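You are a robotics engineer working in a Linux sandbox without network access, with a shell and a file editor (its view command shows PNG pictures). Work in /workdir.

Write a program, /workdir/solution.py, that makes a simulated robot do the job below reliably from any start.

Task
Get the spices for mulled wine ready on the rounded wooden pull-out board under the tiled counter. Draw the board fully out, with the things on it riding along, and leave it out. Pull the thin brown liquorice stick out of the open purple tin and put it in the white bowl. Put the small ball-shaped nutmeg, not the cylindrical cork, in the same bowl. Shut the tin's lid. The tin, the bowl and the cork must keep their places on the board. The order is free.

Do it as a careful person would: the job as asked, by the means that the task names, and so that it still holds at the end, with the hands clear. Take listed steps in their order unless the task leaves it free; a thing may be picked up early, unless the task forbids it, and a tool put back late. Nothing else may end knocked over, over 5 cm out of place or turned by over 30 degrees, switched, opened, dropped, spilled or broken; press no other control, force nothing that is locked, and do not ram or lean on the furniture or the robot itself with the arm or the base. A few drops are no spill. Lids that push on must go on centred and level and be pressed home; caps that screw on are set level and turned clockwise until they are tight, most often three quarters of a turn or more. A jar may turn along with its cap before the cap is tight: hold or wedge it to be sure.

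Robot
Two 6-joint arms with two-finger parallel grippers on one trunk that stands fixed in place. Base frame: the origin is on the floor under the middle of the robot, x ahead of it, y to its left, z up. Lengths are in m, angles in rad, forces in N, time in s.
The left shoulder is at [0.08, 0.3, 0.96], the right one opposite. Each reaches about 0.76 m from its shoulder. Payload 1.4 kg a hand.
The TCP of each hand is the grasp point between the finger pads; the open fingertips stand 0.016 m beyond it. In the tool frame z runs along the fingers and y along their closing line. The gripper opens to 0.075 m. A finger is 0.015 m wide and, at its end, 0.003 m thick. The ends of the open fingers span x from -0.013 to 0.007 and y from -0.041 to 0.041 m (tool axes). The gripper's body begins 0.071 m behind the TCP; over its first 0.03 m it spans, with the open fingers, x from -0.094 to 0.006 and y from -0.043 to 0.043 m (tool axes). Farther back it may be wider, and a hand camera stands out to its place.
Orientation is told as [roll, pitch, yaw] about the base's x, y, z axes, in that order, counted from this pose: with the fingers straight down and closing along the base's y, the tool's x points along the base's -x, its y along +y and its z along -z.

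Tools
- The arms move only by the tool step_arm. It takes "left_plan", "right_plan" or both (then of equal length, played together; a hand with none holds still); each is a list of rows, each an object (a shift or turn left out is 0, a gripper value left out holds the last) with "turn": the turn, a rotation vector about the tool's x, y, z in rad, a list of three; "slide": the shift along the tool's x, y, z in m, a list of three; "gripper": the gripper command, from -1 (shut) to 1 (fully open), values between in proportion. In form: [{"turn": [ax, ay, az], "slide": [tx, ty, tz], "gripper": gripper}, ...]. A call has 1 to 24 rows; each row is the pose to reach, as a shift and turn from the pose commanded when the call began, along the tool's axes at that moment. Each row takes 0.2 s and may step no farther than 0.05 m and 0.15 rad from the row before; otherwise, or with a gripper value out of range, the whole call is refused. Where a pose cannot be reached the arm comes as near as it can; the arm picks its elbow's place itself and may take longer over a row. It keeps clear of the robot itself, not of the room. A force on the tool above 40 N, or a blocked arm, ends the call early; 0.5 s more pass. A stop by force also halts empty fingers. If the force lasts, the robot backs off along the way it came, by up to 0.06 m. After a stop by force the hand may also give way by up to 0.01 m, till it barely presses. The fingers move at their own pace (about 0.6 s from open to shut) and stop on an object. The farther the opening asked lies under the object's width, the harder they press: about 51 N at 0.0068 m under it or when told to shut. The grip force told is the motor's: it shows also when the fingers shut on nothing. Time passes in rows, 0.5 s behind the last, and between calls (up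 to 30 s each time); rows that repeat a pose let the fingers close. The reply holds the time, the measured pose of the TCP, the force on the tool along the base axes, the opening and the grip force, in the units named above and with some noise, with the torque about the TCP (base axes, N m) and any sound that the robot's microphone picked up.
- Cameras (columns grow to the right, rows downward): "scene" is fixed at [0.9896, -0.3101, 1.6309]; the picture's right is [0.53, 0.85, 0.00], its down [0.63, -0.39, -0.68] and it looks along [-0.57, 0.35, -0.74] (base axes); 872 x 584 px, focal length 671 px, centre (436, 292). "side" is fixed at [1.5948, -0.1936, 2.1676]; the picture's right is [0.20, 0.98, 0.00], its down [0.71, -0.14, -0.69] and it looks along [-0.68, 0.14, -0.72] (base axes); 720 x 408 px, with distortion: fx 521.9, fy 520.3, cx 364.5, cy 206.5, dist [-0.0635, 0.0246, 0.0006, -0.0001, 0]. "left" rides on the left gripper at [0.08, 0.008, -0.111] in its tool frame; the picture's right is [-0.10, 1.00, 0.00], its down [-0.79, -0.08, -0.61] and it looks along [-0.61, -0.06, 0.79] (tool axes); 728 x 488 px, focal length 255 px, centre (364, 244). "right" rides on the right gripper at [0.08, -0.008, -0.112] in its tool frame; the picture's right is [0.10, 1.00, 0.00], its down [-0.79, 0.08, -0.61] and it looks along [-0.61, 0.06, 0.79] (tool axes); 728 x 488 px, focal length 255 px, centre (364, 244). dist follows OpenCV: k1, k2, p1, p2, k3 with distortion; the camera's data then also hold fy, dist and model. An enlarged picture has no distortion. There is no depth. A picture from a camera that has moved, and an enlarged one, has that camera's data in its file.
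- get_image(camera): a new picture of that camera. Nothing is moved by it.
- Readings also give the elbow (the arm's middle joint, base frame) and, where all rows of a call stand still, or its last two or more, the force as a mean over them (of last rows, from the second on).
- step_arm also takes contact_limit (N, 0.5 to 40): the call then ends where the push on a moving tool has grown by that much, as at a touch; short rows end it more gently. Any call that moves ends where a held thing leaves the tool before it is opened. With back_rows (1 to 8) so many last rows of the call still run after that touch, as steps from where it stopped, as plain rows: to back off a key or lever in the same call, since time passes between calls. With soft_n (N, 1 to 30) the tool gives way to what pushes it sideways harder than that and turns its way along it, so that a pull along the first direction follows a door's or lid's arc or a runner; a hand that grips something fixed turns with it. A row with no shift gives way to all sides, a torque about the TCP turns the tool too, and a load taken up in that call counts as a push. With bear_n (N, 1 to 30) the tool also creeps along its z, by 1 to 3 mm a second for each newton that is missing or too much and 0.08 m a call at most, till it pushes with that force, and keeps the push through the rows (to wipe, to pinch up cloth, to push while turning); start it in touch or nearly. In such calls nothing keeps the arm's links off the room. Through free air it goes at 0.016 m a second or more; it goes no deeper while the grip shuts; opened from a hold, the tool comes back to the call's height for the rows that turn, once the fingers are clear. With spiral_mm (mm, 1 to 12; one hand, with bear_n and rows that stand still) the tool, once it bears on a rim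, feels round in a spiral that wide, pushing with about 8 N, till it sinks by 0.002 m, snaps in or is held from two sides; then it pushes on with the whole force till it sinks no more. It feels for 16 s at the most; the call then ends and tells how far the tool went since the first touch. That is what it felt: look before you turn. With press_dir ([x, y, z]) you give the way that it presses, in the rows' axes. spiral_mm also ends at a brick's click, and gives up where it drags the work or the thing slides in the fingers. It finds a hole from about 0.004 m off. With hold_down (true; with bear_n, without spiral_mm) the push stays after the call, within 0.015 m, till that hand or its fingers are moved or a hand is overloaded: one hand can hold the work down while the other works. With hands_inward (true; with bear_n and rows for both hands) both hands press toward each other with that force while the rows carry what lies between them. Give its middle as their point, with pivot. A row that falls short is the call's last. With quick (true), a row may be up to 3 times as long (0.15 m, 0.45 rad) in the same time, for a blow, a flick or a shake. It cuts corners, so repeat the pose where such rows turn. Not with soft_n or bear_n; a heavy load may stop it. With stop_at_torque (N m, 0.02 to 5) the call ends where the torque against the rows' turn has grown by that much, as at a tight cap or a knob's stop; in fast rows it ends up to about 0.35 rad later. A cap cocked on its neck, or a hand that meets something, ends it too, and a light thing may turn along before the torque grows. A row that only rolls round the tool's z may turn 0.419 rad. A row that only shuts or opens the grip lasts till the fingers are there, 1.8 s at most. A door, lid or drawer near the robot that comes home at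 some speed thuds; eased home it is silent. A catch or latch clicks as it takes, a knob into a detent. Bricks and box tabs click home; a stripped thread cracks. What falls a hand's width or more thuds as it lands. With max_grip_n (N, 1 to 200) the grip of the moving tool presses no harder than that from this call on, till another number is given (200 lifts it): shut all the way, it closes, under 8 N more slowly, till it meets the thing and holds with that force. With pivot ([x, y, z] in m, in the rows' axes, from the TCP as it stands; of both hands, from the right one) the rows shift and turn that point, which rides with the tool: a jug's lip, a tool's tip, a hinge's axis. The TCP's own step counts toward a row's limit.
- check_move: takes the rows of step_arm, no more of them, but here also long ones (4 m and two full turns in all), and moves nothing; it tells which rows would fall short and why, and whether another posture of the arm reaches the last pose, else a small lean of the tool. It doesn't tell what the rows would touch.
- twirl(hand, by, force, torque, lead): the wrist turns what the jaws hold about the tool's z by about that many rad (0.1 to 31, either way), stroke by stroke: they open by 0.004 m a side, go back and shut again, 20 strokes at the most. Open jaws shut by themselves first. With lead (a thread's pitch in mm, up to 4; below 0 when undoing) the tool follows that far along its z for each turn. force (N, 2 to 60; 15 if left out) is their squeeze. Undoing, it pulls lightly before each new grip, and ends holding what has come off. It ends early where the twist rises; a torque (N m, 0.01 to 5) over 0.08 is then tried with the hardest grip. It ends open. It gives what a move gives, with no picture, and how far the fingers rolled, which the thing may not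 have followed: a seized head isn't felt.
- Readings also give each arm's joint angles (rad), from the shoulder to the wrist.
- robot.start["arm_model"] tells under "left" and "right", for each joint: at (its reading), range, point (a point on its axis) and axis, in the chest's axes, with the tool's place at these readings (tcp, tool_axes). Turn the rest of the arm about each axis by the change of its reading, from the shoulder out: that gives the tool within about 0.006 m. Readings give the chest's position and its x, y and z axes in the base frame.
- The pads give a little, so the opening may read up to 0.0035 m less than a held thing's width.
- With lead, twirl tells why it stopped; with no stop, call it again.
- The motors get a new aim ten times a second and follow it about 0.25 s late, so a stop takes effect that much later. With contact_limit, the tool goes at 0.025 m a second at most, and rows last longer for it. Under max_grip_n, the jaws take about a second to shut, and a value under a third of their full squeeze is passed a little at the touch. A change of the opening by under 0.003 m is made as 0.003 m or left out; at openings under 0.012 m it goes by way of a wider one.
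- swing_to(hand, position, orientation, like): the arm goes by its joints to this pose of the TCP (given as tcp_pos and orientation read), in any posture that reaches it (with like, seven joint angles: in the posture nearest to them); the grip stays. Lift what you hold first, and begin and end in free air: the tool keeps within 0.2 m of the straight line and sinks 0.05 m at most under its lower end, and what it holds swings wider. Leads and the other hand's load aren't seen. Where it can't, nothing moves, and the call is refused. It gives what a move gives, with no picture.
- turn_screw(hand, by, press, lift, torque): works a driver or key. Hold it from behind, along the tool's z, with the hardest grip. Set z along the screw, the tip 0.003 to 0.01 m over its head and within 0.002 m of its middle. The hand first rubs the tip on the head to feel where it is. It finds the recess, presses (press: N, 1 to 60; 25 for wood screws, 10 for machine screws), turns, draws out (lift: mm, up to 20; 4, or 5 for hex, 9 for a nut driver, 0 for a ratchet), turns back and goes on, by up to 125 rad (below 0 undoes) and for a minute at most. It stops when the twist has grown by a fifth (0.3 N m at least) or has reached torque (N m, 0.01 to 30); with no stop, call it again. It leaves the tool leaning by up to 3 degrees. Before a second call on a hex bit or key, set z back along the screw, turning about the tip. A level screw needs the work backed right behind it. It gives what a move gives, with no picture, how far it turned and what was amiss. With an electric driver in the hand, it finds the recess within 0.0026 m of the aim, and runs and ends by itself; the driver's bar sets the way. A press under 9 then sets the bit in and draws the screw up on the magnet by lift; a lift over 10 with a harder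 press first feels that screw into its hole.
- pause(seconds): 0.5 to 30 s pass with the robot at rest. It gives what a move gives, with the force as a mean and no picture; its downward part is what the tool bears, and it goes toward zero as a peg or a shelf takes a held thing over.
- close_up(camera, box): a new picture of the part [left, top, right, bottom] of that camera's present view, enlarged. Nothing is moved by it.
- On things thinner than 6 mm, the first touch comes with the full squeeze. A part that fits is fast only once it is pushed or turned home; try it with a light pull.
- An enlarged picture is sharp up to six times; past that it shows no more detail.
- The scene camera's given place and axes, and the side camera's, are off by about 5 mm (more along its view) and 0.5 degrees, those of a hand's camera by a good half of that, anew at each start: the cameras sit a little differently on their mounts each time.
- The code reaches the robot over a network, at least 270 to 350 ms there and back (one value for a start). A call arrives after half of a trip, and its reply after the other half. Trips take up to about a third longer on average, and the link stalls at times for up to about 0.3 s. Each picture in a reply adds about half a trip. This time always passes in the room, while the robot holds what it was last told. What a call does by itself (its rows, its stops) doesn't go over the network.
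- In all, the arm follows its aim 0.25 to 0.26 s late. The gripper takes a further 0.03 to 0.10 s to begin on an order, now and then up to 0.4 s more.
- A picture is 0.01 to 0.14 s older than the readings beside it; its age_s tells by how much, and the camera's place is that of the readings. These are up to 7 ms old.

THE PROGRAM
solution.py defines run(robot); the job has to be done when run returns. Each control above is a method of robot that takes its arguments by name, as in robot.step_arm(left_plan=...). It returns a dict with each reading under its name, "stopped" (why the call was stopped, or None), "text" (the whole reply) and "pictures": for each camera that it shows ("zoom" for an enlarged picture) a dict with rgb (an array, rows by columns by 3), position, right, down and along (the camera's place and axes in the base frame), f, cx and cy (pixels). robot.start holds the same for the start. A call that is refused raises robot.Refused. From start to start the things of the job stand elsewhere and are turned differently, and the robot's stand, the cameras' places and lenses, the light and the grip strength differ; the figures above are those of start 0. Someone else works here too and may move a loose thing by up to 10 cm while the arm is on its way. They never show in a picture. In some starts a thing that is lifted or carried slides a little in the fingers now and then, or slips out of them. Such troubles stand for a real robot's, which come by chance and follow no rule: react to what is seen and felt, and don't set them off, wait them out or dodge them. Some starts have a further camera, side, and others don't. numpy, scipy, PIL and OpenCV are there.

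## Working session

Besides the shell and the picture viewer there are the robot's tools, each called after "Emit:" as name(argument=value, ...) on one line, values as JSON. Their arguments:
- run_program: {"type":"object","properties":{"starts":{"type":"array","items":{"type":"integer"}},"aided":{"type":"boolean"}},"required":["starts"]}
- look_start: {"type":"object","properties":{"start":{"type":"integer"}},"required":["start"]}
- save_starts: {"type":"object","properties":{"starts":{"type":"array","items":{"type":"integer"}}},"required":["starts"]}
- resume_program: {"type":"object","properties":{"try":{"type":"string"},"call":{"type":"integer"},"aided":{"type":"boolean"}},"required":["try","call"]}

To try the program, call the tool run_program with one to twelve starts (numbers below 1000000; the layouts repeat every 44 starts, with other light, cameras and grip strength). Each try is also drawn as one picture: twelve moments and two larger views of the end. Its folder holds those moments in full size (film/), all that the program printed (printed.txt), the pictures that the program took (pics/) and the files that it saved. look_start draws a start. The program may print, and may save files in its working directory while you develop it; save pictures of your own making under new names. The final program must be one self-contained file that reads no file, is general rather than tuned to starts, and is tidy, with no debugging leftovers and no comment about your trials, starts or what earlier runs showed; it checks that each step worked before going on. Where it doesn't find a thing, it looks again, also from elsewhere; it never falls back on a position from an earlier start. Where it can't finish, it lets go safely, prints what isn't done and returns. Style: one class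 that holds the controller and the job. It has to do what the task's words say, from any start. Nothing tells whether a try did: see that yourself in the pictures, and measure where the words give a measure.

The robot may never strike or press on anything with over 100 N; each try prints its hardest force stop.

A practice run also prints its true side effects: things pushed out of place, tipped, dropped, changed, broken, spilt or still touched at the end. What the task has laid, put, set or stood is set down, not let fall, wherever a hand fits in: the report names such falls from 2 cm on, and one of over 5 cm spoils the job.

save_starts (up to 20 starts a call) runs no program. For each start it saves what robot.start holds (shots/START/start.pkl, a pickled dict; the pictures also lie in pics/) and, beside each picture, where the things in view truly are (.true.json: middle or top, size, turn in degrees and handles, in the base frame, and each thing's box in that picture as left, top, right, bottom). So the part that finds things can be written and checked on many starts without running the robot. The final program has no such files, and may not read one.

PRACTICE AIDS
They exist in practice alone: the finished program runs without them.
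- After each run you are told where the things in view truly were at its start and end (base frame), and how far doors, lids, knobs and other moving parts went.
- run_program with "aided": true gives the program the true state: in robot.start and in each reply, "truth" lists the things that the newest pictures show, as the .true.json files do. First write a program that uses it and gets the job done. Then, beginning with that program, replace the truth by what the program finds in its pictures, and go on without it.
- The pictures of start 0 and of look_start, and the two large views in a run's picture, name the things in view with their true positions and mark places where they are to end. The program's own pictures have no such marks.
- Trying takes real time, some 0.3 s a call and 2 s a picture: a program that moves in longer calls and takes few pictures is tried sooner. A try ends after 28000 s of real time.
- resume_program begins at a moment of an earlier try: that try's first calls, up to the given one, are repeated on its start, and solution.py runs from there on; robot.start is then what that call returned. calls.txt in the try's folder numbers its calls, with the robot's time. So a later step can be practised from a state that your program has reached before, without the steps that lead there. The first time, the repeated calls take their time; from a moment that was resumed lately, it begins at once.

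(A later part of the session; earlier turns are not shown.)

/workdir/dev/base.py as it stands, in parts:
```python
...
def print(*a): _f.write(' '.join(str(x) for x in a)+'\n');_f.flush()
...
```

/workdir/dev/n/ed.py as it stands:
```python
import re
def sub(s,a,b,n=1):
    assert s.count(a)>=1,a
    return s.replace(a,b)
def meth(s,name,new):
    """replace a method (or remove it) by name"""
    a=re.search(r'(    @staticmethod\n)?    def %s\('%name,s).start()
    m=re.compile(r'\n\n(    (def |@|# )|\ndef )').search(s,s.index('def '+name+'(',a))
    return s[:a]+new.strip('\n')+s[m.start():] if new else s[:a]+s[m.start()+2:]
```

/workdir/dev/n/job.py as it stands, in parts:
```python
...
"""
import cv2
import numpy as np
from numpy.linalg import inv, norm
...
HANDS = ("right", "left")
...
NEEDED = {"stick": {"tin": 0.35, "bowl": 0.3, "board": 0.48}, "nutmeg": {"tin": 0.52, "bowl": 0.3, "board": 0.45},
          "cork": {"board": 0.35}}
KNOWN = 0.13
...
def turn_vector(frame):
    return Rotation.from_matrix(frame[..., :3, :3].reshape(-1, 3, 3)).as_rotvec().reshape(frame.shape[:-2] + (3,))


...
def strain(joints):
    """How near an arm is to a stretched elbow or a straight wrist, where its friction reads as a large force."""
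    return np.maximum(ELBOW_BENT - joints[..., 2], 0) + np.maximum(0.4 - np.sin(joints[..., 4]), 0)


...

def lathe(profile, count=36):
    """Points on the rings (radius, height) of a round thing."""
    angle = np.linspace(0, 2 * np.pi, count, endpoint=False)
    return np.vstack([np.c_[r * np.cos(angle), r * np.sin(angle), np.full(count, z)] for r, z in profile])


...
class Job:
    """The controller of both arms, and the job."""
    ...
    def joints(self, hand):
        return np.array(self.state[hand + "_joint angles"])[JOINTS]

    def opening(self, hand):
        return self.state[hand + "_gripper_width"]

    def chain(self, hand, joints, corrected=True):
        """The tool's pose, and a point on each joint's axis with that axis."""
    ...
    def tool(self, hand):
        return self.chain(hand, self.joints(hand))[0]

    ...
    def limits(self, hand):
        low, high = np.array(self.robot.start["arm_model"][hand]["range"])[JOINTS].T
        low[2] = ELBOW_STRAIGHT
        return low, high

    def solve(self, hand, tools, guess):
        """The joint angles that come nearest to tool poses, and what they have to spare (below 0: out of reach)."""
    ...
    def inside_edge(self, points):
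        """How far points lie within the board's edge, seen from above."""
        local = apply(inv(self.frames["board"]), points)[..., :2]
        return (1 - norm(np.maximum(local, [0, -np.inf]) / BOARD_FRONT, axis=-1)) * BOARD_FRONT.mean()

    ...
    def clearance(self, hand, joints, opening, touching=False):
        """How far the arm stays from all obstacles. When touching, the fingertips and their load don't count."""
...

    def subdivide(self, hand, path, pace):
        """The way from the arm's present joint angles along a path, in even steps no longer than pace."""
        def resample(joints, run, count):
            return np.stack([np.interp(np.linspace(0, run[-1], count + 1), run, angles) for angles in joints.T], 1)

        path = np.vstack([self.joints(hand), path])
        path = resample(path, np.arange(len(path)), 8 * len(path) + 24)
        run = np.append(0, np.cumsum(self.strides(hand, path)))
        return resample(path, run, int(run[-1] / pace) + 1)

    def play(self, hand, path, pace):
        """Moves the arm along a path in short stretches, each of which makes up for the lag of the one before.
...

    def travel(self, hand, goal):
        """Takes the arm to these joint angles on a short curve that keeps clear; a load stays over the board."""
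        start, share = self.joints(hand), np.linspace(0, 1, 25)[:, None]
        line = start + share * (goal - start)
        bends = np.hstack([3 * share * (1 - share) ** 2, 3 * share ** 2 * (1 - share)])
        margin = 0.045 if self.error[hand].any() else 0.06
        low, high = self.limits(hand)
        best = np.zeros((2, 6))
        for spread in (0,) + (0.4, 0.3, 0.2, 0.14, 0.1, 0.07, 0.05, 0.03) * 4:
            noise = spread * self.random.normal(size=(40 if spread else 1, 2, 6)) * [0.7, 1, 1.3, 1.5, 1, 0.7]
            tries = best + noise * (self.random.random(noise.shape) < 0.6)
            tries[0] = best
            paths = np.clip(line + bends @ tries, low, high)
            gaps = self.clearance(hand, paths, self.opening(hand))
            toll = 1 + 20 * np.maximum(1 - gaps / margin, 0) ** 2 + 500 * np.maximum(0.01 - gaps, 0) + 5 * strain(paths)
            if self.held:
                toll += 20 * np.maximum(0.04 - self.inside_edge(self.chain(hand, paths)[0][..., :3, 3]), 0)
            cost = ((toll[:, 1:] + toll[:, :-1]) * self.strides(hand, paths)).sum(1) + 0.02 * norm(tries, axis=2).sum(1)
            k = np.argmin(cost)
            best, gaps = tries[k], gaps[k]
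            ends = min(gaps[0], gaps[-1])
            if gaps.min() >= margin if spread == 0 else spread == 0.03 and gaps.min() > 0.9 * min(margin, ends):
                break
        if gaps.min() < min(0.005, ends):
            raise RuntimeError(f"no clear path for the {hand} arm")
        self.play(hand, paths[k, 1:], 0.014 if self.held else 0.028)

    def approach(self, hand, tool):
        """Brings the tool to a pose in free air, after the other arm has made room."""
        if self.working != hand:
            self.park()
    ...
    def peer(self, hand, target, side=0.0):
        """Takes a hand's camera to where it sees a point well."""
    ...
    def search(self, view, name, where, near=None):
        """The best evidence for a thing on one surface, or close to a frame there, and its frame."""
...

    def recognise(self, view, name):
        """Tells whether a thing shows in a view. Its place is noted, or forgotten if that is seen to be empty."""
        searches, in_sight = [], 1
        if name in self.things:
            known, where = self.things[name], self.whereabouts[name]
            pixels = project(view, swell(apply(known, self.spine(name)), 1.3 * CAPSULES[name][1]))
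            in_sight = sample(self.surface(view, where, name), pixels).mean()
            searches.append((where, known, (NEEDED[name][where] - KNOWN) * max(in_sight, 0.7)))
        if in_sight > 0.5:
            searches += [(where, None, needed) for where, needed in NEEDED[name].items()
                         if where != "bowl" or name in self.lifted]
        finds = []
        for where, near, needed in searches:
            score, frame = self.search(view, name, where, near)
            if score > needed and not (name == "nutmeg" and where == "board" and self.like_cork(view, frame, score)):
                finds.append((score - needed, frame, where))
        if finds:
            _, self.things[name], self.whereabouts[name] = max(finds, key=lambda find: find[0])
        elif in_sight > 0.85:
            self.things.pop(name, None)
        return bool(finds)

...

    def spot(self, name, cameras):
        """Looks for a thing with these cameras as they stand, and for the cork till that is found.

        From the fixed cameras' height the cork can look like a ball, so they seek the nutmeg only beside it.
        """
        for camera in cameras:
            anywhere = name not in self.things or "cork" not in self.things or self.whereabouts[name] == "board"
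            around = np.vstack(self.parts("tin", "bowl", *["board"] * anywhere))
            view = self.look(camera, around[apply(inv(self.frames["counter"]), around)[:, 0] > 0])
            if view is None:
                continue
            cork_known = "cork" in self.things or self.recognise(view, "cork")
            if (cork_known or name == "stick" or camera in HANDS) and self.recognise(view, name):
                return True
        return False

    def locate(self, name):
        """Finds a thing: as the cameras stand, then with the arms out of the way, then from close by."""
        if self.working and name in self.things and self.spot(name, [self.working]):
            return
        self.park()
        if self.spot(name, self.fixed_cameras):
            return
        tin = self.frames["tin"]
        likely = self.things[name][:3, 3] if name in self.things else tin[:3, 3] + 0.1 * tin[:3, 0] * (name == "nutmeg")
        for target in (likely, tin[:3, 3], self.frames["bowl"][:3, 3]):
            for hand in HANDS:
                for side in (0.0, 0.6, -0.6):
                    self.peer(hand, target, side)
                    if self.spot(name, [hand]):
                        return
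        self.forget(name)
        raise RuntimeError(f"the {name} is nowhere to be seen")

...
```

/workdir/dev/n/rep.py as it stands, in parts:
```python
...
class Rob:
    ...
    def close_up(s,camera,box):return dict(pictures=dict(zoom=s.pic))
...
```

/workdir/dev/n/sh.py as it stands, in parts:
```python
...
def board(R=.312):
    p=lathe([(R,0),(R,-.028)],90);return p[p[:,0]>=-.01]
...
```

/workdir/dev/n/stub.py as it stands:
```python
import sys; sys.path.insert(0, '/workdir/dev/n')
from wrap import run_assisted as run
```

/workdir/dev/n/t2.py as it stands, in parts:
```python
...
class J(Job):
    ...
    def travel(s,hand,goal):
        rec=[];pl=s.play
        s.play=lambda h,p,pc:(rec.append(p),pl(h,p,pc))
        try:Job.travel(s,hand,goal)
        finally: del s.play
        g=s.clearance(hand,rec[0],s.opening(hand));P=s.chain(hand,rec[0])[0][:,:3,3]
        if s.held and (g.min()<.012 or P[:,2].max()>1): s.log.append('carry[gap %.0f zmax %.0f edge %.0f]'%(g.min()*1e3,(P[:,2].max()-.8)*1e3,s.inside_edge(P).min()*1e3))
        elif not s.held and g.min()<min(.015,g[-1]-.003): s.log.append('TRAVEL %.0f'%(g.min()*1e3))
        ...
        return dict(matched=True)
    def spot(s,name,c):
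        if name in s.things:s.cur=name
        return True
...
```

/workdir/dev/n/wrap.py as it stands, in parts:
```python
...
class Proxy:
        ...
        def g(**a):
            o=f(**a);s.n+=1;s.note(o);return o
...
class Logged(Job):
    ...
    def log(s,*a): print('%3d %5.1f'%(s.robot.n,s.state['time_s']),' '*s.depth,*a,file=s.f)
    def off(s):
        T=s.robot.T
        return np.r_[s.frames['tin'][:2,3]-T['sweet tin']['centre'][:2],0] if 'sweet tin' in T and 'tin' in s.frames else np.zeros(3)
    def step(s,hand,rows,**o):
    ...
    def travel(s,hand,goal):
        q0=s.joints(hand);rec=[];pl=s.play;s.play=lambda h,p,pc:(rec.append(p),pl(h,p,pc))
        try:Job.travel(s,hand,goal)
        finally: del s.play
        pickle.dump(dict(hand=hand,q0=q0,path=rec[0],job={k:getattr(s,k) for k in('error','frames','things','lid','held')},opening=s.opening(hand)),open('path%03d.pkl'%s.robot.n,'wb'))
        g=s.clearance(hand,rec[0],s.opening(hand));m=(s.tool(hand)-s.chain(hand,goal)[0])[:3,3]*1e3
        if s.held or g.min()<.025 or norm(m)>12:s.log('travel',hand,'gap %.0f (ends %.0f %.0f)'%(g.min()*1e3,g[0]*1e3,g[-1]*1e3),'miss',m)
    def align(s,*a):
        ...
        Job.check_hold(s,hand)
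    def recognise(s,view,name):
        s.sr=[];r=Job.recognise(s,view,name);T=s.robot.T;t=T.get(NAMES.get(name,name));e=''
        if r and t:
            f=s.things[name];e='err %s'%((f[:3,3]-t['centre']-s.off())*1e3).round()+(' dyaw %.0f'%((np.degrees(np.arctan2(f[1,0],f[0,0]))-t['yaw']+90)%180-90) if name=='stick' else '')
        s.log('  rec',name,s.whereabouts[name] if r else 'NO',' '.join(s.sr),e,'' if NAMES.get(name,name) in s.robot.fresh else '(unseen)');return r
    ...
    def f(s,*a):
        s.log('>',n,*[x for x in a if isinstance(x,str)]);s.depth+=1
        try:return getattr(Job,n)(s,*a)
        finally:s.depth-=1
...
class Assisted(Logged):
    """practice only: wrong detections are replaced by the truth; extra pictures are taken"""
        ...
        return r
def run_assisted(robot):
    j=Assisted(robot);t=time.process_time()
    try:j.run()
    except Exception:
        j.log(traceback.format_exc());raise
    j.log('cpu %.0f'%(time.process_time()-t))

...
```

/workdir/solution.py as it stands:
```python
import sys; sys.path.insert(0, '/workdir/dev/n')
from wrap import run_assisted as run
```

```bash
cd /workdir/dev/n; export OMP_NUM_THREADS=1 OPENBLAS_NUM_THREADS=1; python3 - <<'E'
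from ed import *
s=open('job.py').read()
s=sub(s,'''def lathe(profile''','''def resample(path, strides, count):
    """A path with steps of these lengths, cut anew into so many even steps."""
    run = np.append(0, np.cumsum(strides))
    return np.stack([np.interp(np.linspace(0, run[-1], count + 1), run, values) for values in path.T], 1)


def lathe(profile''')
s=meth(s,'subdivide','''
    def subdivide(self, hand, path, pace):
        """The way from the arm's present joint angles along a path, in even steps no longer than pace."""
        path = resample(np.vstack([self.joints(hand), path]), np.ones(len(path)), 8 * len(path) + 32)
        strides = self.strides(hand, path)
        return resample(path, strides, int(strides.sum() / pace) + 1)
''')
s=meth(s,'travel','''
    def travel(self, hand, goal):
        """Takes the arm to these joint angles on a short curve that keeps clear; a load stays over the board."""
        start, share = self.joints(hand), np.linspace(0, 1, 41)[:, None]
        line = start + share * (goal - start)
        bends = np.hstack([3 * share * (1 - share) ** 2, 3 * share ** 2 * (1 - share)])
        margin = 0.045 if self.error[hand].any() else 0.06
        low, high = self.limits(hand)
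        best = np.zeros((2, 6))
        for spread in (0,) + (0.4, 0.3, 0.2, 0.14, 0.1, 0.07, 0.05, 0.03) * 4:
            noise = spread * self.random.normal(size=(40 if spread else 1, 2, 6)) * [0.7, 1, 1.3, 1.5, 1, 0.7]
            tries = best + noise * (self.random.random(noise.shape) < 0.6)
            tries[0] = best
            curves = np.clip(line + bends @ tries, low, high)
            strides = self.strides(hand, curves)
            paths = np.array([resample(curve, lengths, 28) for curve, lengths in zip(curves, strides)])
            gaps, places = self.clearance(hand, paths, self.opening(hand)), self.chain(hand, paths)[0][..., :3, 3]
            toll = 1 + 20 * np.maximum(1 - gaps / margin, 0) ** 2 + 500 * np.maximum(0.01 - gaps, 0) + 5 * strain(paths)
            if self.held:
                toll += 20 * np.maximum(0.04 - self.inside_edge(places), 0)
            cost = toll.mean(1) * strides.sum(1) + 0.5 * norm(np.diff(places, axis=1), axis=2).sum(1)
            k = np.argmin(cost + 0.01 * norm(tries, axis=2).sum(1))
            best, gap, ends = tries[k], gaps[k].min(), gaps[k, [0, -1]].min()
            if gap >= margin if spread == 0 else spread == 0.03 and gap > 0.9 * min(margin, ends):
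                break
        path = self.subdivide(hand, curves[k, 1:], 0.008)
        if self.clearance(hand, path, self.opening(hand)).min() < min(0.01, ends - 0.002):
            raise RuntimeError(f"no clear path for the {hand} arm")
        self.play(hand, path[1:], 0.014 if self.held else 0.028)
''')
s=sub(s,'''    def recognise(self, view, name):
        """Tells whether a thing shows in a view. Its place is noted, or forgotten if that is seen to be empty."""
''','''    def recognise(self, view, name, lenience=0.0):
        """Tells whether a thing shows in a view. Its place is noted, or forgotten if that is seen to be empty."""
''')
s=sub(s,'''            searches += [(where, None, needed) for where, needed in NEEDED[name].items()
''','''            searches += [(where, None, needed - lenience * (where == "board")) for where, needed in NEEDED[name].items()
''')
s=sub(s,'def spot(self, name, cameras):','def spot(self, name, cameras, lenience=0.0):')
s=sub(s,'camera in HANDS) and self.recognise(view, name):','camera in HANDS) and self.recognise(view, name, lenience):')
s=sub(s,'''        """Finds a thing: as the cameras stand, then with the arms out of the way, then from close by."""
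''','''        """Finds a thing: as the cameras stand, then with the arms out of the way, then from close by.

        The more views have failed, the less evidence will do on the board.
        """
''')
s=sub(s,'''        for target in (likely, tin[:3, 3], self.frames["bowl"][:3, 3]):
            for hand in HANDS:
                for side in (0.0, 0.6, -0.6):
                    self.peer(hand, target, side)
                    if self.spot(name, [hand]):
                        return
''','''        targets = likely, tin[:3, 3], self.frames["bowl"][:3, 3]
        for failed, (target, hand, side) in enumerate(product(targets, HANDS, (0.0, 0.6, -0.6))):
            self.peer(hand, target, side)
            if self.spot(name, [hand], min(0.015 * failed, KNOWN)):
                return
''')
s=sub(s,'import cv2\n','from itertools import product\n\nimport cv2\n')
open('job.py','w').write(s)
w=open('wrap.py').read()
w=sub(w,'''    def recognise(s,view,name):
        s.sr=[];r=Job.recognise(s,view,name)''','''    def recognise(s,view,name,*a):
        s.sr=[];r=Job.recognise(s,view,name,*a)''')
w=sub(w,'''    def recognise(s,view,name):
        r=Logged.recognise(s,view,name)''','''    def recognise(s,view,name,*a):
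        r=Logged.recognise(s,view,name,*a)''')
open('wrap.py','w').write(w)
t=open('t2.py').read()
t=sub(t,'def spot(s,name,c):','def spot(s,name,c,l=0):')
t=sub(t,"        if s.held and (g.min()","        s.log.append('(%.0f/%.0f z%.0f)'%(g.min()*1e3,min(g[0],g[-1])*1e3,(P[:,2].max()-max(P[0,2],P[-1,2]))*1e3)) if g.min()<.8*min(g[0],g[-1],.045) or P[:,2].max()-max(P[0,2],P[-1,2])>.15 else 0\n        if s.held and (g.min()")
open('t2.py','w').write(t)
E
grep -h "travel" /workdir/runs/02[59]_*/log.txt /workdir/runs/030_*/log.txt | python3 -c "
import sys,re,numpy as np
m=[np.linalg.norm([float(x) for x in re.search(r'miss \[(.*)\]',l)[1].split()]) for l in sys.stdin if 'miss' in l];print(len(m),np.sort(m)[-25:].round())"
(python3 t2.py $(seq 0 2 31) > o1.txt 2>&1 &) ; python3 t2.py $(seq 1 2 31) > o2.txt 2>&1; sleep 20; cat o1.txt o2.txt | grep -v '^Done' | sort -n
```

```text
128 [ 9.  9. 10. 10. 10. 10. 11. 12. 12. 12. 12. 12. 13. 13. 13. 13. 13. 13.
 14. 14. 15. 15. 17. 19. 58.]
0 pull v0.17 e0.95 | L stick m10 tilt21 e1.22 J5=0.44 | ->board m4 e0.82 | lid R e0.84 | R nutmeg m13 tilt22 e1.15 | ->bowl m15 e1.16 | R stick m3 tilt21 e0.80 | ->bowl m11 e0.81 36s
1 pull v-0.00 e0.86 | L stick m6 tilt28 e0.75 | ->board m15 e0.79 | lid R e0.96 | R nutmeg m13 tilt22 e0.96 | ->bowl m12 e0.81 | R stick m10 tilt29 e0.86 | ->bowl m13 e0.80 22s
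2 pull v0.12 e0.96 | L stick m11 tilt21 e1.32 J5=0.42 | carry[gap 13 zmax 245 edge 38] | ->bowl m6 e0.71 | TRAVEL 14 | lid R e0.71 | R nutmeg m13 tilt22 e1.16 | ->bowl m8 e0.86 22s
3 pull v0.03 e0.99 J5=0.43 | L stick m5 tilt34 e0.77 J5=0.45 | ->board m11 e0.77 | lid R e0.95 | R nutmeg m13 tilt22 e0.92 | ->bowl m6 e0.92 | R stick m8 tilt32 e0.85 | ->bowl m10 e0.70 25s
4 pull v-0.00 e0.78 | L stick m6 tilt34 e0.79 J5=0.43 | ->board m19 e0.92 | lid R e1.25 | R nutmeg m13 tilt22 e0.97 | ->bowl m15 e0.89 | R stick m13 tilt21 e0.88 | ->bowl m10 e0.82 25s
5 pull v0.12 e0.90 | (22/22 z207) | R stick m8 tilt21 e0.75 J5=0.45 | carry[gap 24 zmax 216 edge 92] | ->bowl m14 e0.76 | lid R e0.84 | R nutmeg m13 tilt22 e1.46 | ->bowl m8 e1.07 22s
6 pull v0.03 e1.12 | L stick m5 tilt34 e0.79 J5=0.40 | ->board m19 e0.84 | lid R e1.23 | R nutmeg m11 tilt29 e0.94 | ->bowl m13 e1.00 | R stick m14 tilt14 e0.92 | ->bowl m7 e0.80 24s
7 pull v-0.03 e0.83 | L stick m11 tilt21 e1.05 | ->board m-3 e0.87 | lid R e0.92 | R nutmeg m13 tilt22 e1.07 | ->bowl m12 e0.91 | L stick m13 tilt21 e0.91 | ->board m10 e0.92 | R stick m14 tilt14 e0.77 | ->bowl m5 e0.67 38s
8 pull v0.03 e0.84 | L stick m8 tilt28 e0.92 J5=0.40 | ->board m19 e0.94 | lid R e0.84 | R nutmeg m13 tilt22 e1.03 | ->bowl m15 e1.08 | R stick m14 tilt14 e0.90 | ->bowl m8 e0.73 26s
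9 pull v0.15 e0.87 | L stick m10 tilt21 e1.15 | ->board m-1 e1.20 | lid R e0.96 | R nutmeg m12 tilt29 e1.15 | ->bowl m14 e0.81 | L stick m14 tilt14 e0.79 | ->board m13 e0.79 | R stick m14 tilt14 e0.82 | ->bowl m11 e0.86 39s
10 pull v0.15 e0.81 J5=0.45 | R stick m8 tilt21 e0.69 J5=0.34 | carry[gap 25 zmax 215 edge 86] | ->bowl m14 e0.71 | lid R e1.20 | R nutmeg m13 tilt22 e1.40 | ->bowl m8 e0.90 20s
11 pull v0.17 e0.87 | R stick m8 tilt21 e0.75 J5=0.35 | carry[gap 20 zmax 236 edge 68] | ->bowl m14 e0.76 | lid R e0.79 | R nutmeg m13 tilt22 e1.44 | ->bowl m8 e1.17 21s
12 pull v0.10 e0.96 | L stick m12 tilt21 e1.20 | ->board m-1 e1.20 | lid R e0.97 | R nutmeg m13 tilt22 e1.16 | ->bowl m15 e1.38 | L stick m14 tilt14 e0.96 | ->board m12 e0.79 | R stick m14 tilt14 e0.82 | ->bowl m11 e0.98 42s
13 pull v0.03 e0.81 | L stick m7 tilt28 e0.80 J5=0.40 | ->board m19 e0.85 | lid R e0.80 | R nutmeg m12 tilt21 e1.00 | ->bowl m13 e0.95 | R stick m13 tilt21 e0.82 | ->bowl m11 e0.79 24s
14 pull v0.15 e0.82 | L stick m9 tilt21 e0.77 | ->board m17 e0.78 | lid R e0.85 | R nutmeg m13 tilt22 e1.04 | ->bowl m15 e1.09 | R stick m13 tilt22 e0.89 | ->bowl m10 e0.81 24s
15 pull v0.12 e1.05 | L stick m12 tilt21 e1.21 J5=0.42 | ->board m14 e1.31 | lid R e1.18 | R nutmeg m12 tilt29 e1.37 | ->bowl m14 e1.22 | R stick m9 tilt32 e0.89 | ->bowl m11 e0.91 32s
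16 pull v0.12 e0.95 | L stick m12 tilt21 e1.42 J5=0.42 | carry[gap 22 zmax 235 edge 59] | ->bowl m13 e0.79 | lid R e0.79 | R nutmeg m11 tilt28 e1.15 | ->bowl m10 e1.54 26s
17 pull v0.12 e0.83 | L stick m12 tilt21 e0.86 | ->board m10 e0.88 | lid R e1.26 | R nutmeg m13 tilt22 e0.99 | ->bowl m14 e1.13 | R stick m7 tilt39 e0.85 | ->bowl m10 e0.87 27s
18 pull v-0.00 e1.00 | L stick m-13 tilt50 e0.62 J5=0.43 | ->board m14 e0.65 | lid R e1.11 | R nutmeg m11 tilt28 e1.13 | ->bowl m9 e0.86 | R stick m12 tilt28 e0.91 | ->bowl m6 e0.80 28s
19 pull v-0.00 e0.83 | L stick m8 tilt28 e0.81 J5=0.43 | ->board m18 e0.84 | lid R e0.82 | R nutmeg m13 tilt22 e1.01 | ->bowl m15 e0.82 | R stick m11 tilt22 e0.74 | ->bowl m11 e0.75 25s
20 pull v0.05 e0.99 | L stick m11 tilt21 e1.23 J5=0.41 | carry[gap 20 zmax 246 edge 19] | ->board m20 e0.85 | lid R e0.86 | R nutmeg m13 tilt22 e0.82 | ->bowl m15 e0.80 | R stick m14 tilt14 e0.79 | ->bowl m6 e0.78 23s
21 pull v0.03 e1.18 | L stick m2 tilt34 e0.68 | ->board m18 e0.71 | lid R e0.88 | R nutmeg m13 tilt22 e0.87 | ->bowl m12 e0.78 | R stick m13 tilt21 e0.80 | ->bowl m7 e0.88 22s
22 pull v-0.03 e0.99 | R stick m5 tilt34 e0.77 | carry[gap 20 zmax 227 edge 43] | ->bowl m14 e0.78 | lid R e1.10 | R nutmeg m13 tilt22 e1.28 | ->bowl m7 e0.87 20s
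23 pull v-0.00 e1.11 J5=0.40 | L stick m-6 tilt46 e0.83 J5=0.39 | ->board m17 e0.85 | lid R e1.00 | R nutmeg m13 tilt22 e1.01 | ->bowl m6 e1.12 | R stick m10 tilt26 e0.87 | ->bowl m8 e0.83 24s
24 pull v0.15 e0.87 | L stick m12 tilt21 e0.97 | ->board m6 e1.18 | lid R e0.94 | R nutmeg m11 tilt28 e1.13 | ->bowl m15 e1.30 | R stick m4 tilt47 e0.89 | ->bowl m10 e0.90 29s
25 pull v0.10 e0.86 | L stick m11 tilt21 e1.30 | ->board m-2 e0.81 | lid R e0.83 | R nutmeg m13 tilt22 e1.10 | ->bowl m14 e1.02 | L stick m13 tilt21 e0.83 | carry[gap 12 zmax 158 edge 29] | ->board m10 e0.83 | R stick m14 tilt14 e1.07 | ->bowl m6 e0.86 36s
26 pull v-0.00 e0.85 | L stick m5 tilt34 e0.82 | ->board m16 e0.96 | lid R e0.95 | R nutmeg m13 tilt22 e0.95 | ->bowl m13 e0.90 | R stick m10 tilt26 e0.79 | ->bowl m13 e0.80 23s
27 pull v0.03 e0.96 | L stick m-11 tilt50 e0.73 J5=0.35 | ->board m20 e0.77 | lid R e1.08 | R nutmeg m13 tilt22 e1.10 | ->bowl m12 e0.80 | R stick m14 tilt14 e0.81 | ->bowl m1 e0.57 26s
28 pull v0.12 e0.96 | L stick m10 tilt21 e1.30 J5=0.42 | carry[gap 13 zmax 248 edge 45] | ->bowl m4 e0.76 | lid R e0.77 | L nutmeg m11 tilt28 e1.37 | ->bowl m4 e0.91 27s
29 pull v0.03 e1.09 | L stick m2 tilt39 e0.80 J5=0.40 | ->board m20 e0.90 | lid R e1.20 | R nutmeg m13 tilt22 e0.88 | ->bowl m12 e1.13 | R stick m14 tilt14 e0.80 | ->bowl m8 e0.82 27s
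30 pull v0.10 e0.85 | L stick m11 tilt21 e1.30 | ->board m-2 e0.81 | lid R e0.83 | R nutmeg m13 tilt22 e1.10 | ->bowl m15 e0.90 | L stick m13 tilt21 e0.82 | ->board m10 e0.83 | R stick m14 tilt14 e1.07 | ->bowl m6 e0.83 38s
31 pull v0.03 e1.06 J5=0.43 | L stick m-13 tilt50 e0.67 J5=0.45 | ->board m17 e0.72 | lid R e0.90 | R nutmeg m13 tilt22 e0.92 | ->bowl m6 e1.03 | R stick m10 tilt26 e0.87 | ->bowl m6 e0.70 24s
```

```bash
cd /workdir/dev/n; python3 - <<'E'
from ed import *
s=open('job.py').read()
s=sub(s,'''        self.play(hand, path[1:], 0.014 if self.held else 0.028)
''','''        self.play(hand, path[1:], 0.014 if self.held else 0.028)
        if norm((self.tool(hand) - self.chain(hand, goal)[0])[:3, 3]) > 0.035:
            raise RuntimeError(f"the {hand} arm is held up")
''')
open('job.py','w').write(s)
E
cat >> wrap.py <<'E'

class Stop(Exception):pass
class Watcher(Assisted):
    """practice only: the tin's true place after each call of the first pick"""
    watch=False
    def hover(s,hand,name):
        r=Assisted.hover(s,hand,name);s.watch=True;s.goal=r[3];s.t0=None;s.peek(hand)
        s.log('gaps',s.clearance(hand,s.solve(hand,r,s.joints(hand))[0],s.opening(hand),True)*1e3);return r
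    def peek(s,hand):
        s.robot.close_up(camera='scene',box=[0,0,872,584]);t=s.robot.T['sweet tin'];c=np.array(t['centre'])
        if s.t0 is None:s.t0=c
        R=s.frames['tin'][:3,:3].T
        s.log('   tin',R@(c-s.t0)*1e3,t['yaw'],'tool',R@(s.tool(hand)-s.goal)[:3,3]*1e3,np.degrees(turn_vector(inv(s.goal)@s.tool(hand))),'F',R@np.array(s.state[hand+'_force']),'gap %.0f'%(1e3*s.clearance(hand,s.joints(hand),s.opening(hand),True)),[f.name for f in traceback.extract_stack() if f.filename.endswith('job.py')][-3:])
    def step(s,hand,rows,**o):
        Assisted.step(s,hand,rows,**o)
        if s.watch:s.peek(hand)
    def put_down(s,hand):raise Stop
def run_watching(robot):
    j=Watcher(robot)
    try:j.run()
    except Stop:pass
E
sed 's/run_assisted/run_watching/' stub.py > /workdir/solution.py
```

```text
(no output)
```

Emit:
run_program(starts=[62,67,75,115,73], aided=true)

```text
start 62: the program ran to its end; ended at 123 s after 89 calls; force stops 0; side effects: liquorice is still touched; picture: runs/033_start62/film.png
truly, at the start (base frame, m): pull-out board middle [0.905, 0.038, 0.786], slid to 0.05 (shut 0.0, open 0.2); liquorice root middle [0.712, 0.005, 0.809], turned -45.0 degrees; soup bowl middle [0.771, -0.221, 0.83], turned 158.0 degrees; nutmeg middle [0.642, -0.038, 0.809], turned -29.0 degrees; sweet tin lid middle [0.661, -0.046, 0.918], turned to 110.0 degrees (shut 0.0, open 110.0); spark button middle [0.297, 0.7, 0.916], slid to -0.0 (shut 0.0, open 0.004); sweet tin middle [0.716, 0.008, 0.832], turned 135.0 degrees; fridge door middle [0.339, 0.474, 0.481], turned to 0.0 degrees (shut 0.0, open 100.0)
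truly, at the end (base frame, m): pull-out board middle [0.799, -0.068, 0.786], slid to 0.2 (shut 0.0, open 0.2); liquorice root middle [0.584, -0.084, 0.893], turned -45.0 degrees; soup bowl middle [0.665, -0.327, 0.83], turned 158.0 degrees; nutmeg middle [0.536, -0.144, 0.809], turned -29.0 degrees; sweet tin lid middle [0.546, -0.145, 0.918], turned to 110.0 degrees (shut 0.0, open 110.0); sweet tin middle [0.601, -0.09, 0.832], turned 135.0 degrees; cork middle [0.8, -0.26, 0.821], turned -45.0 degrees
truly, parts that move: pull-out board slides from 0 (shut) to 200 (open) mm: 50 at the start, 50 to 200 on the way, 200 at the end; sweet tin lid turns from 0 (shut) to 110 (open) degrees: 110 at the start, 110 to 110 on the way, 110 at the end; spark button slides from 0 (shut) to 4 (open) mm: -0 at the start, -0 to -0 on the way, -0 at the end; fridge door turns from 0 (shut) to 100 (open) degrees: 0 at the start, 0 to 0 on the way, 0 at the end; small burner knob turns from 0 (shut) to 160 (open) degrees: 0 at the start, 0 to 0 on the way, 0 at the end; big burner knob turns from 0 (shut) to 160 (open) degrees: 0 at the start, 0 to 0 on the way, 0 at the end

start 67: the program ran to its end; ended at 136 s after 95 calls; force stops 0; side effects: liquorice is still touched; picture: runs/033_start67/film.png
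truly, at the start (base frame, m): pull-out board middle [0.905, 0.179, 0.786], slid to 0.05 (shut 0.0, open 0.2); liquorice root middle [0.728, 0.071, 0.809], turned -45.0 degrees; soup bowl middle [0.767, -0.088, 0.83], turned -45.0 degrees; nutmeg middle [0.641, 0.001, 0.809], turned 83.0 degrees; sweet tin lid middle [0.676, 0.02, 0.918], turned to 110.0 degrees (shut 0.0, open 110.0); sweet tin middle [0.731, 0.075, 0.832], turned 135.0 degrees
truly, at the end (base frame, m): pull-out board middle [0.799, 0.073, 0.786], slid to 0.2 (shut 0.0, open 0.2); liquorice root middle [0.603, -0.02, 0.882], turned -46.0 degrees; soup bowl middle [0.66, -0.194, 0.83], turned -45.0 degrees; nutmeg middle [0.534, -0.105, 0.809], turned 83.0 degrees; sweet tin lid middle [0.565, -0.082, 0.918], turned to 110.0 degrees (shut 0.0, open 110.0); sweet tin middle [0.62, -0.027, 0.832], turned 135.0 degrees; cork middle [0.816, -0.194, 0.821], turned -45.0 degrees
truly, parts that move: pull-out board slides from 0 (shut) to 200 (open) mm: 50 at the start, 50 to 200 on the way, 200 at the end; sweet tin lid turns from 0 (shut) to 110 (open) degrees: 110 at the start, 110 to 110 on the way, 110 at the end; spark button slides from 0 (shut) to 4 (open) mm: -0 at the start, -0 to -0 on the way, -0 at the end

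start 75: the program ran to its end; ended at 128 s after 91 calls; force stops 0; side effects: liquorice is still touched; picture: runs/033_start75/film.png
truly, at the start (base frame, m): pull-out board middle [0.905, 0.179, 0.786], slid to 0.05 (shut 0.0, open 0.2); liquorice root middle [0.741, 0.058, 0.809], turned -45.0 degrees; soup bowl middle [0.78, -0.101, 0.83], turned -45.0 degrees; nutmeg middle [0.564, 0.101, 0.809], turned -149.0 degrees; sweet tin lid middle [0.69, 0.007, 0.918], turned to 110.0 degrees (shut 0.0, open 110.0); sweet tin middle [0.745, 0.062, 0.832], turned 135.0 degrees
truly, at the end (base frame, m): pull-out board middle [0.799, 0.073, 0.786], slid to 0.2 (shut 0.0, open 0.2); liquorice root middle [0.611, -0.027, 0.891], turned -45.0 degrees; soup bowl middle [0.674, -0.207, 0.83], turned -45.0 degrees; nutmeg middle [0.458, -0.005, 0.809], turned -149.0 degrees; sweet tin lid middle [0.57, -0.088, 0.918], turned to 110.0 degrees (shut 0.0, open 110.0); sweet tin middle [0.624, -0.032, 0.832], turned 136.0 degrees; cork middle [0.829, -0.207, 0.821], turned -45.0 degrees
truly, parts that move: pull-out board slides from 0 (shut) to 200 (open) mm: 50 at the start, 50 to 200 on the way, 200 at the end; sweet tin lid turns from 0 (shut) to 110 (open) degrees: 110 at the start, 110 to 110 on the way, 110 at the end; spark button slides from 0 (shut) to 4 (open) mm: -0 at the start, -0 to -0 on the way, -0 at the end

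start 115: the program ran to its end; ended at 121 s after 86 calls; force stops 0; side effects: liquorice is still touched; picture: runs/033_start115/film.png
truly, at the start (base frame, m): pull-out board middle [0.869, 0.144, 0.786], slid to 0.05 (shut 0.0, open 0.2); liquorice root middle [0.712, 0.016, 0.809], turned -45.0 degrees; soup bowl middle [0.751, -0.143, 0.83], turned -45.0 degrees; nutmeg middle [0.583, 0.019, 0.809], turned 109.0 degrees; sweet tin lid middle [0.661, -0.035, 0.918], turned to 110.0 degrees (shut 0.0, open 110.0); sweet tin middle [0.716, 0.02, 0.832], turned 135.0 degrees
truly, at the end (base frame, m): pull-out board middle [0.763, 0.038, 0.786], slid to 0.2 (shut 0.0, open 0.2); liquorice root middle [0.594, -0.082, 0.894], turned -50.0 degrees; soup bowl middle [0.645, -0.249, 0.83], turned -45.0 degrees; nutmeg middle [0.477, -0.087, 0.809], turned 109.0 degrees; sweet tin lid middle [0.548, -0.144, 0.918], turned to 110.0 degrees (shut 0.0, open 110.0); sweet tin middle [0.603, -0.089, 0.832], turned 135.0 degrees; cork middle [0.8, -0.249, 0.821], turned -45.0 degrees; spark button middle [0.262, 0.806, 0.916], slid to -0.0 (shut 0.0, open 0.004)
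truly, parts that move: pull-out board slides from 0 (shut) to 200 (open) mm: 50 at the start, 50 to 200 on the way, 200 at the end; sweet tin lid turns from 0 (shut) to 110 (open) degrees: 110 at the start, 110 to 110 on the way, 110 at the end; spark button slides from 0 (shut) to 4 (open) mm: -0 at the start, -0 to -0 on the way, -0 at the end

start 73: the program ran to its end; ended at 126 s after 88 calls; force stops 0; side effects: liquorice is still touched; picture: runs/033_start73/film.png
truly, at the start (base frame, m): pull-out board middle [0.834, 0.179, 0.786], slid to 0.05 (shut 0.0, open 0.2); liquorice root middle [0.677, 0.052, 0.809], turned -45.0 degrees; soup bowl middle [0.716, -0.107, 0.83], turned -45.0 degrees; nutmeg middle [0.502, 0.068, 0.809], turned 62.0 degrees; sweet tin lid middle [0.625, 0.0, 0.918], turned to 110.0 degrees (shut 0.0, open 110.0); sweet tin middle [0.68, 0.055, 0.832], turned 135.0 degrees
truly, at the end (base frame, m): pull-out board middle [0.728, 0.073, 0.786], slid to 0.2 (shut 0.0, open 0.2); liquorice root middle [0.555, -0.042, 0.884], turned -45.0 degrees; soup bowl middle [0.609, -0.214, 0.83], turned -45.0 degrees; nutmeg middle [0.396, -0.039, 0.809], turned 62.0 degrees; sweet tin lid middle [0.519, -0.106, 0.918], turned to 110.0 degrees (shut 0.0, open 110.0); sweet tin middle [0.574, -0.051, 0.832], turned 135.0 degrees; cork middle [0.765, -0.214, 0.821], turned -45.0 degrees
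truly, parts that move: pull-out board slides from 0 (shut) to 200 (open) mm: 50 at the start, 50 to 200 on the way, 200 at the end; sweet tin lid turns from 0 (shut) to 110 (open) degrees: 110 at the start, 110 to 110 on the way, 110 at the end; spark button slides from 0 (shut) to 4 (open) mm: -0 at the start, -0 to -0 on the way, -0 at the end
```

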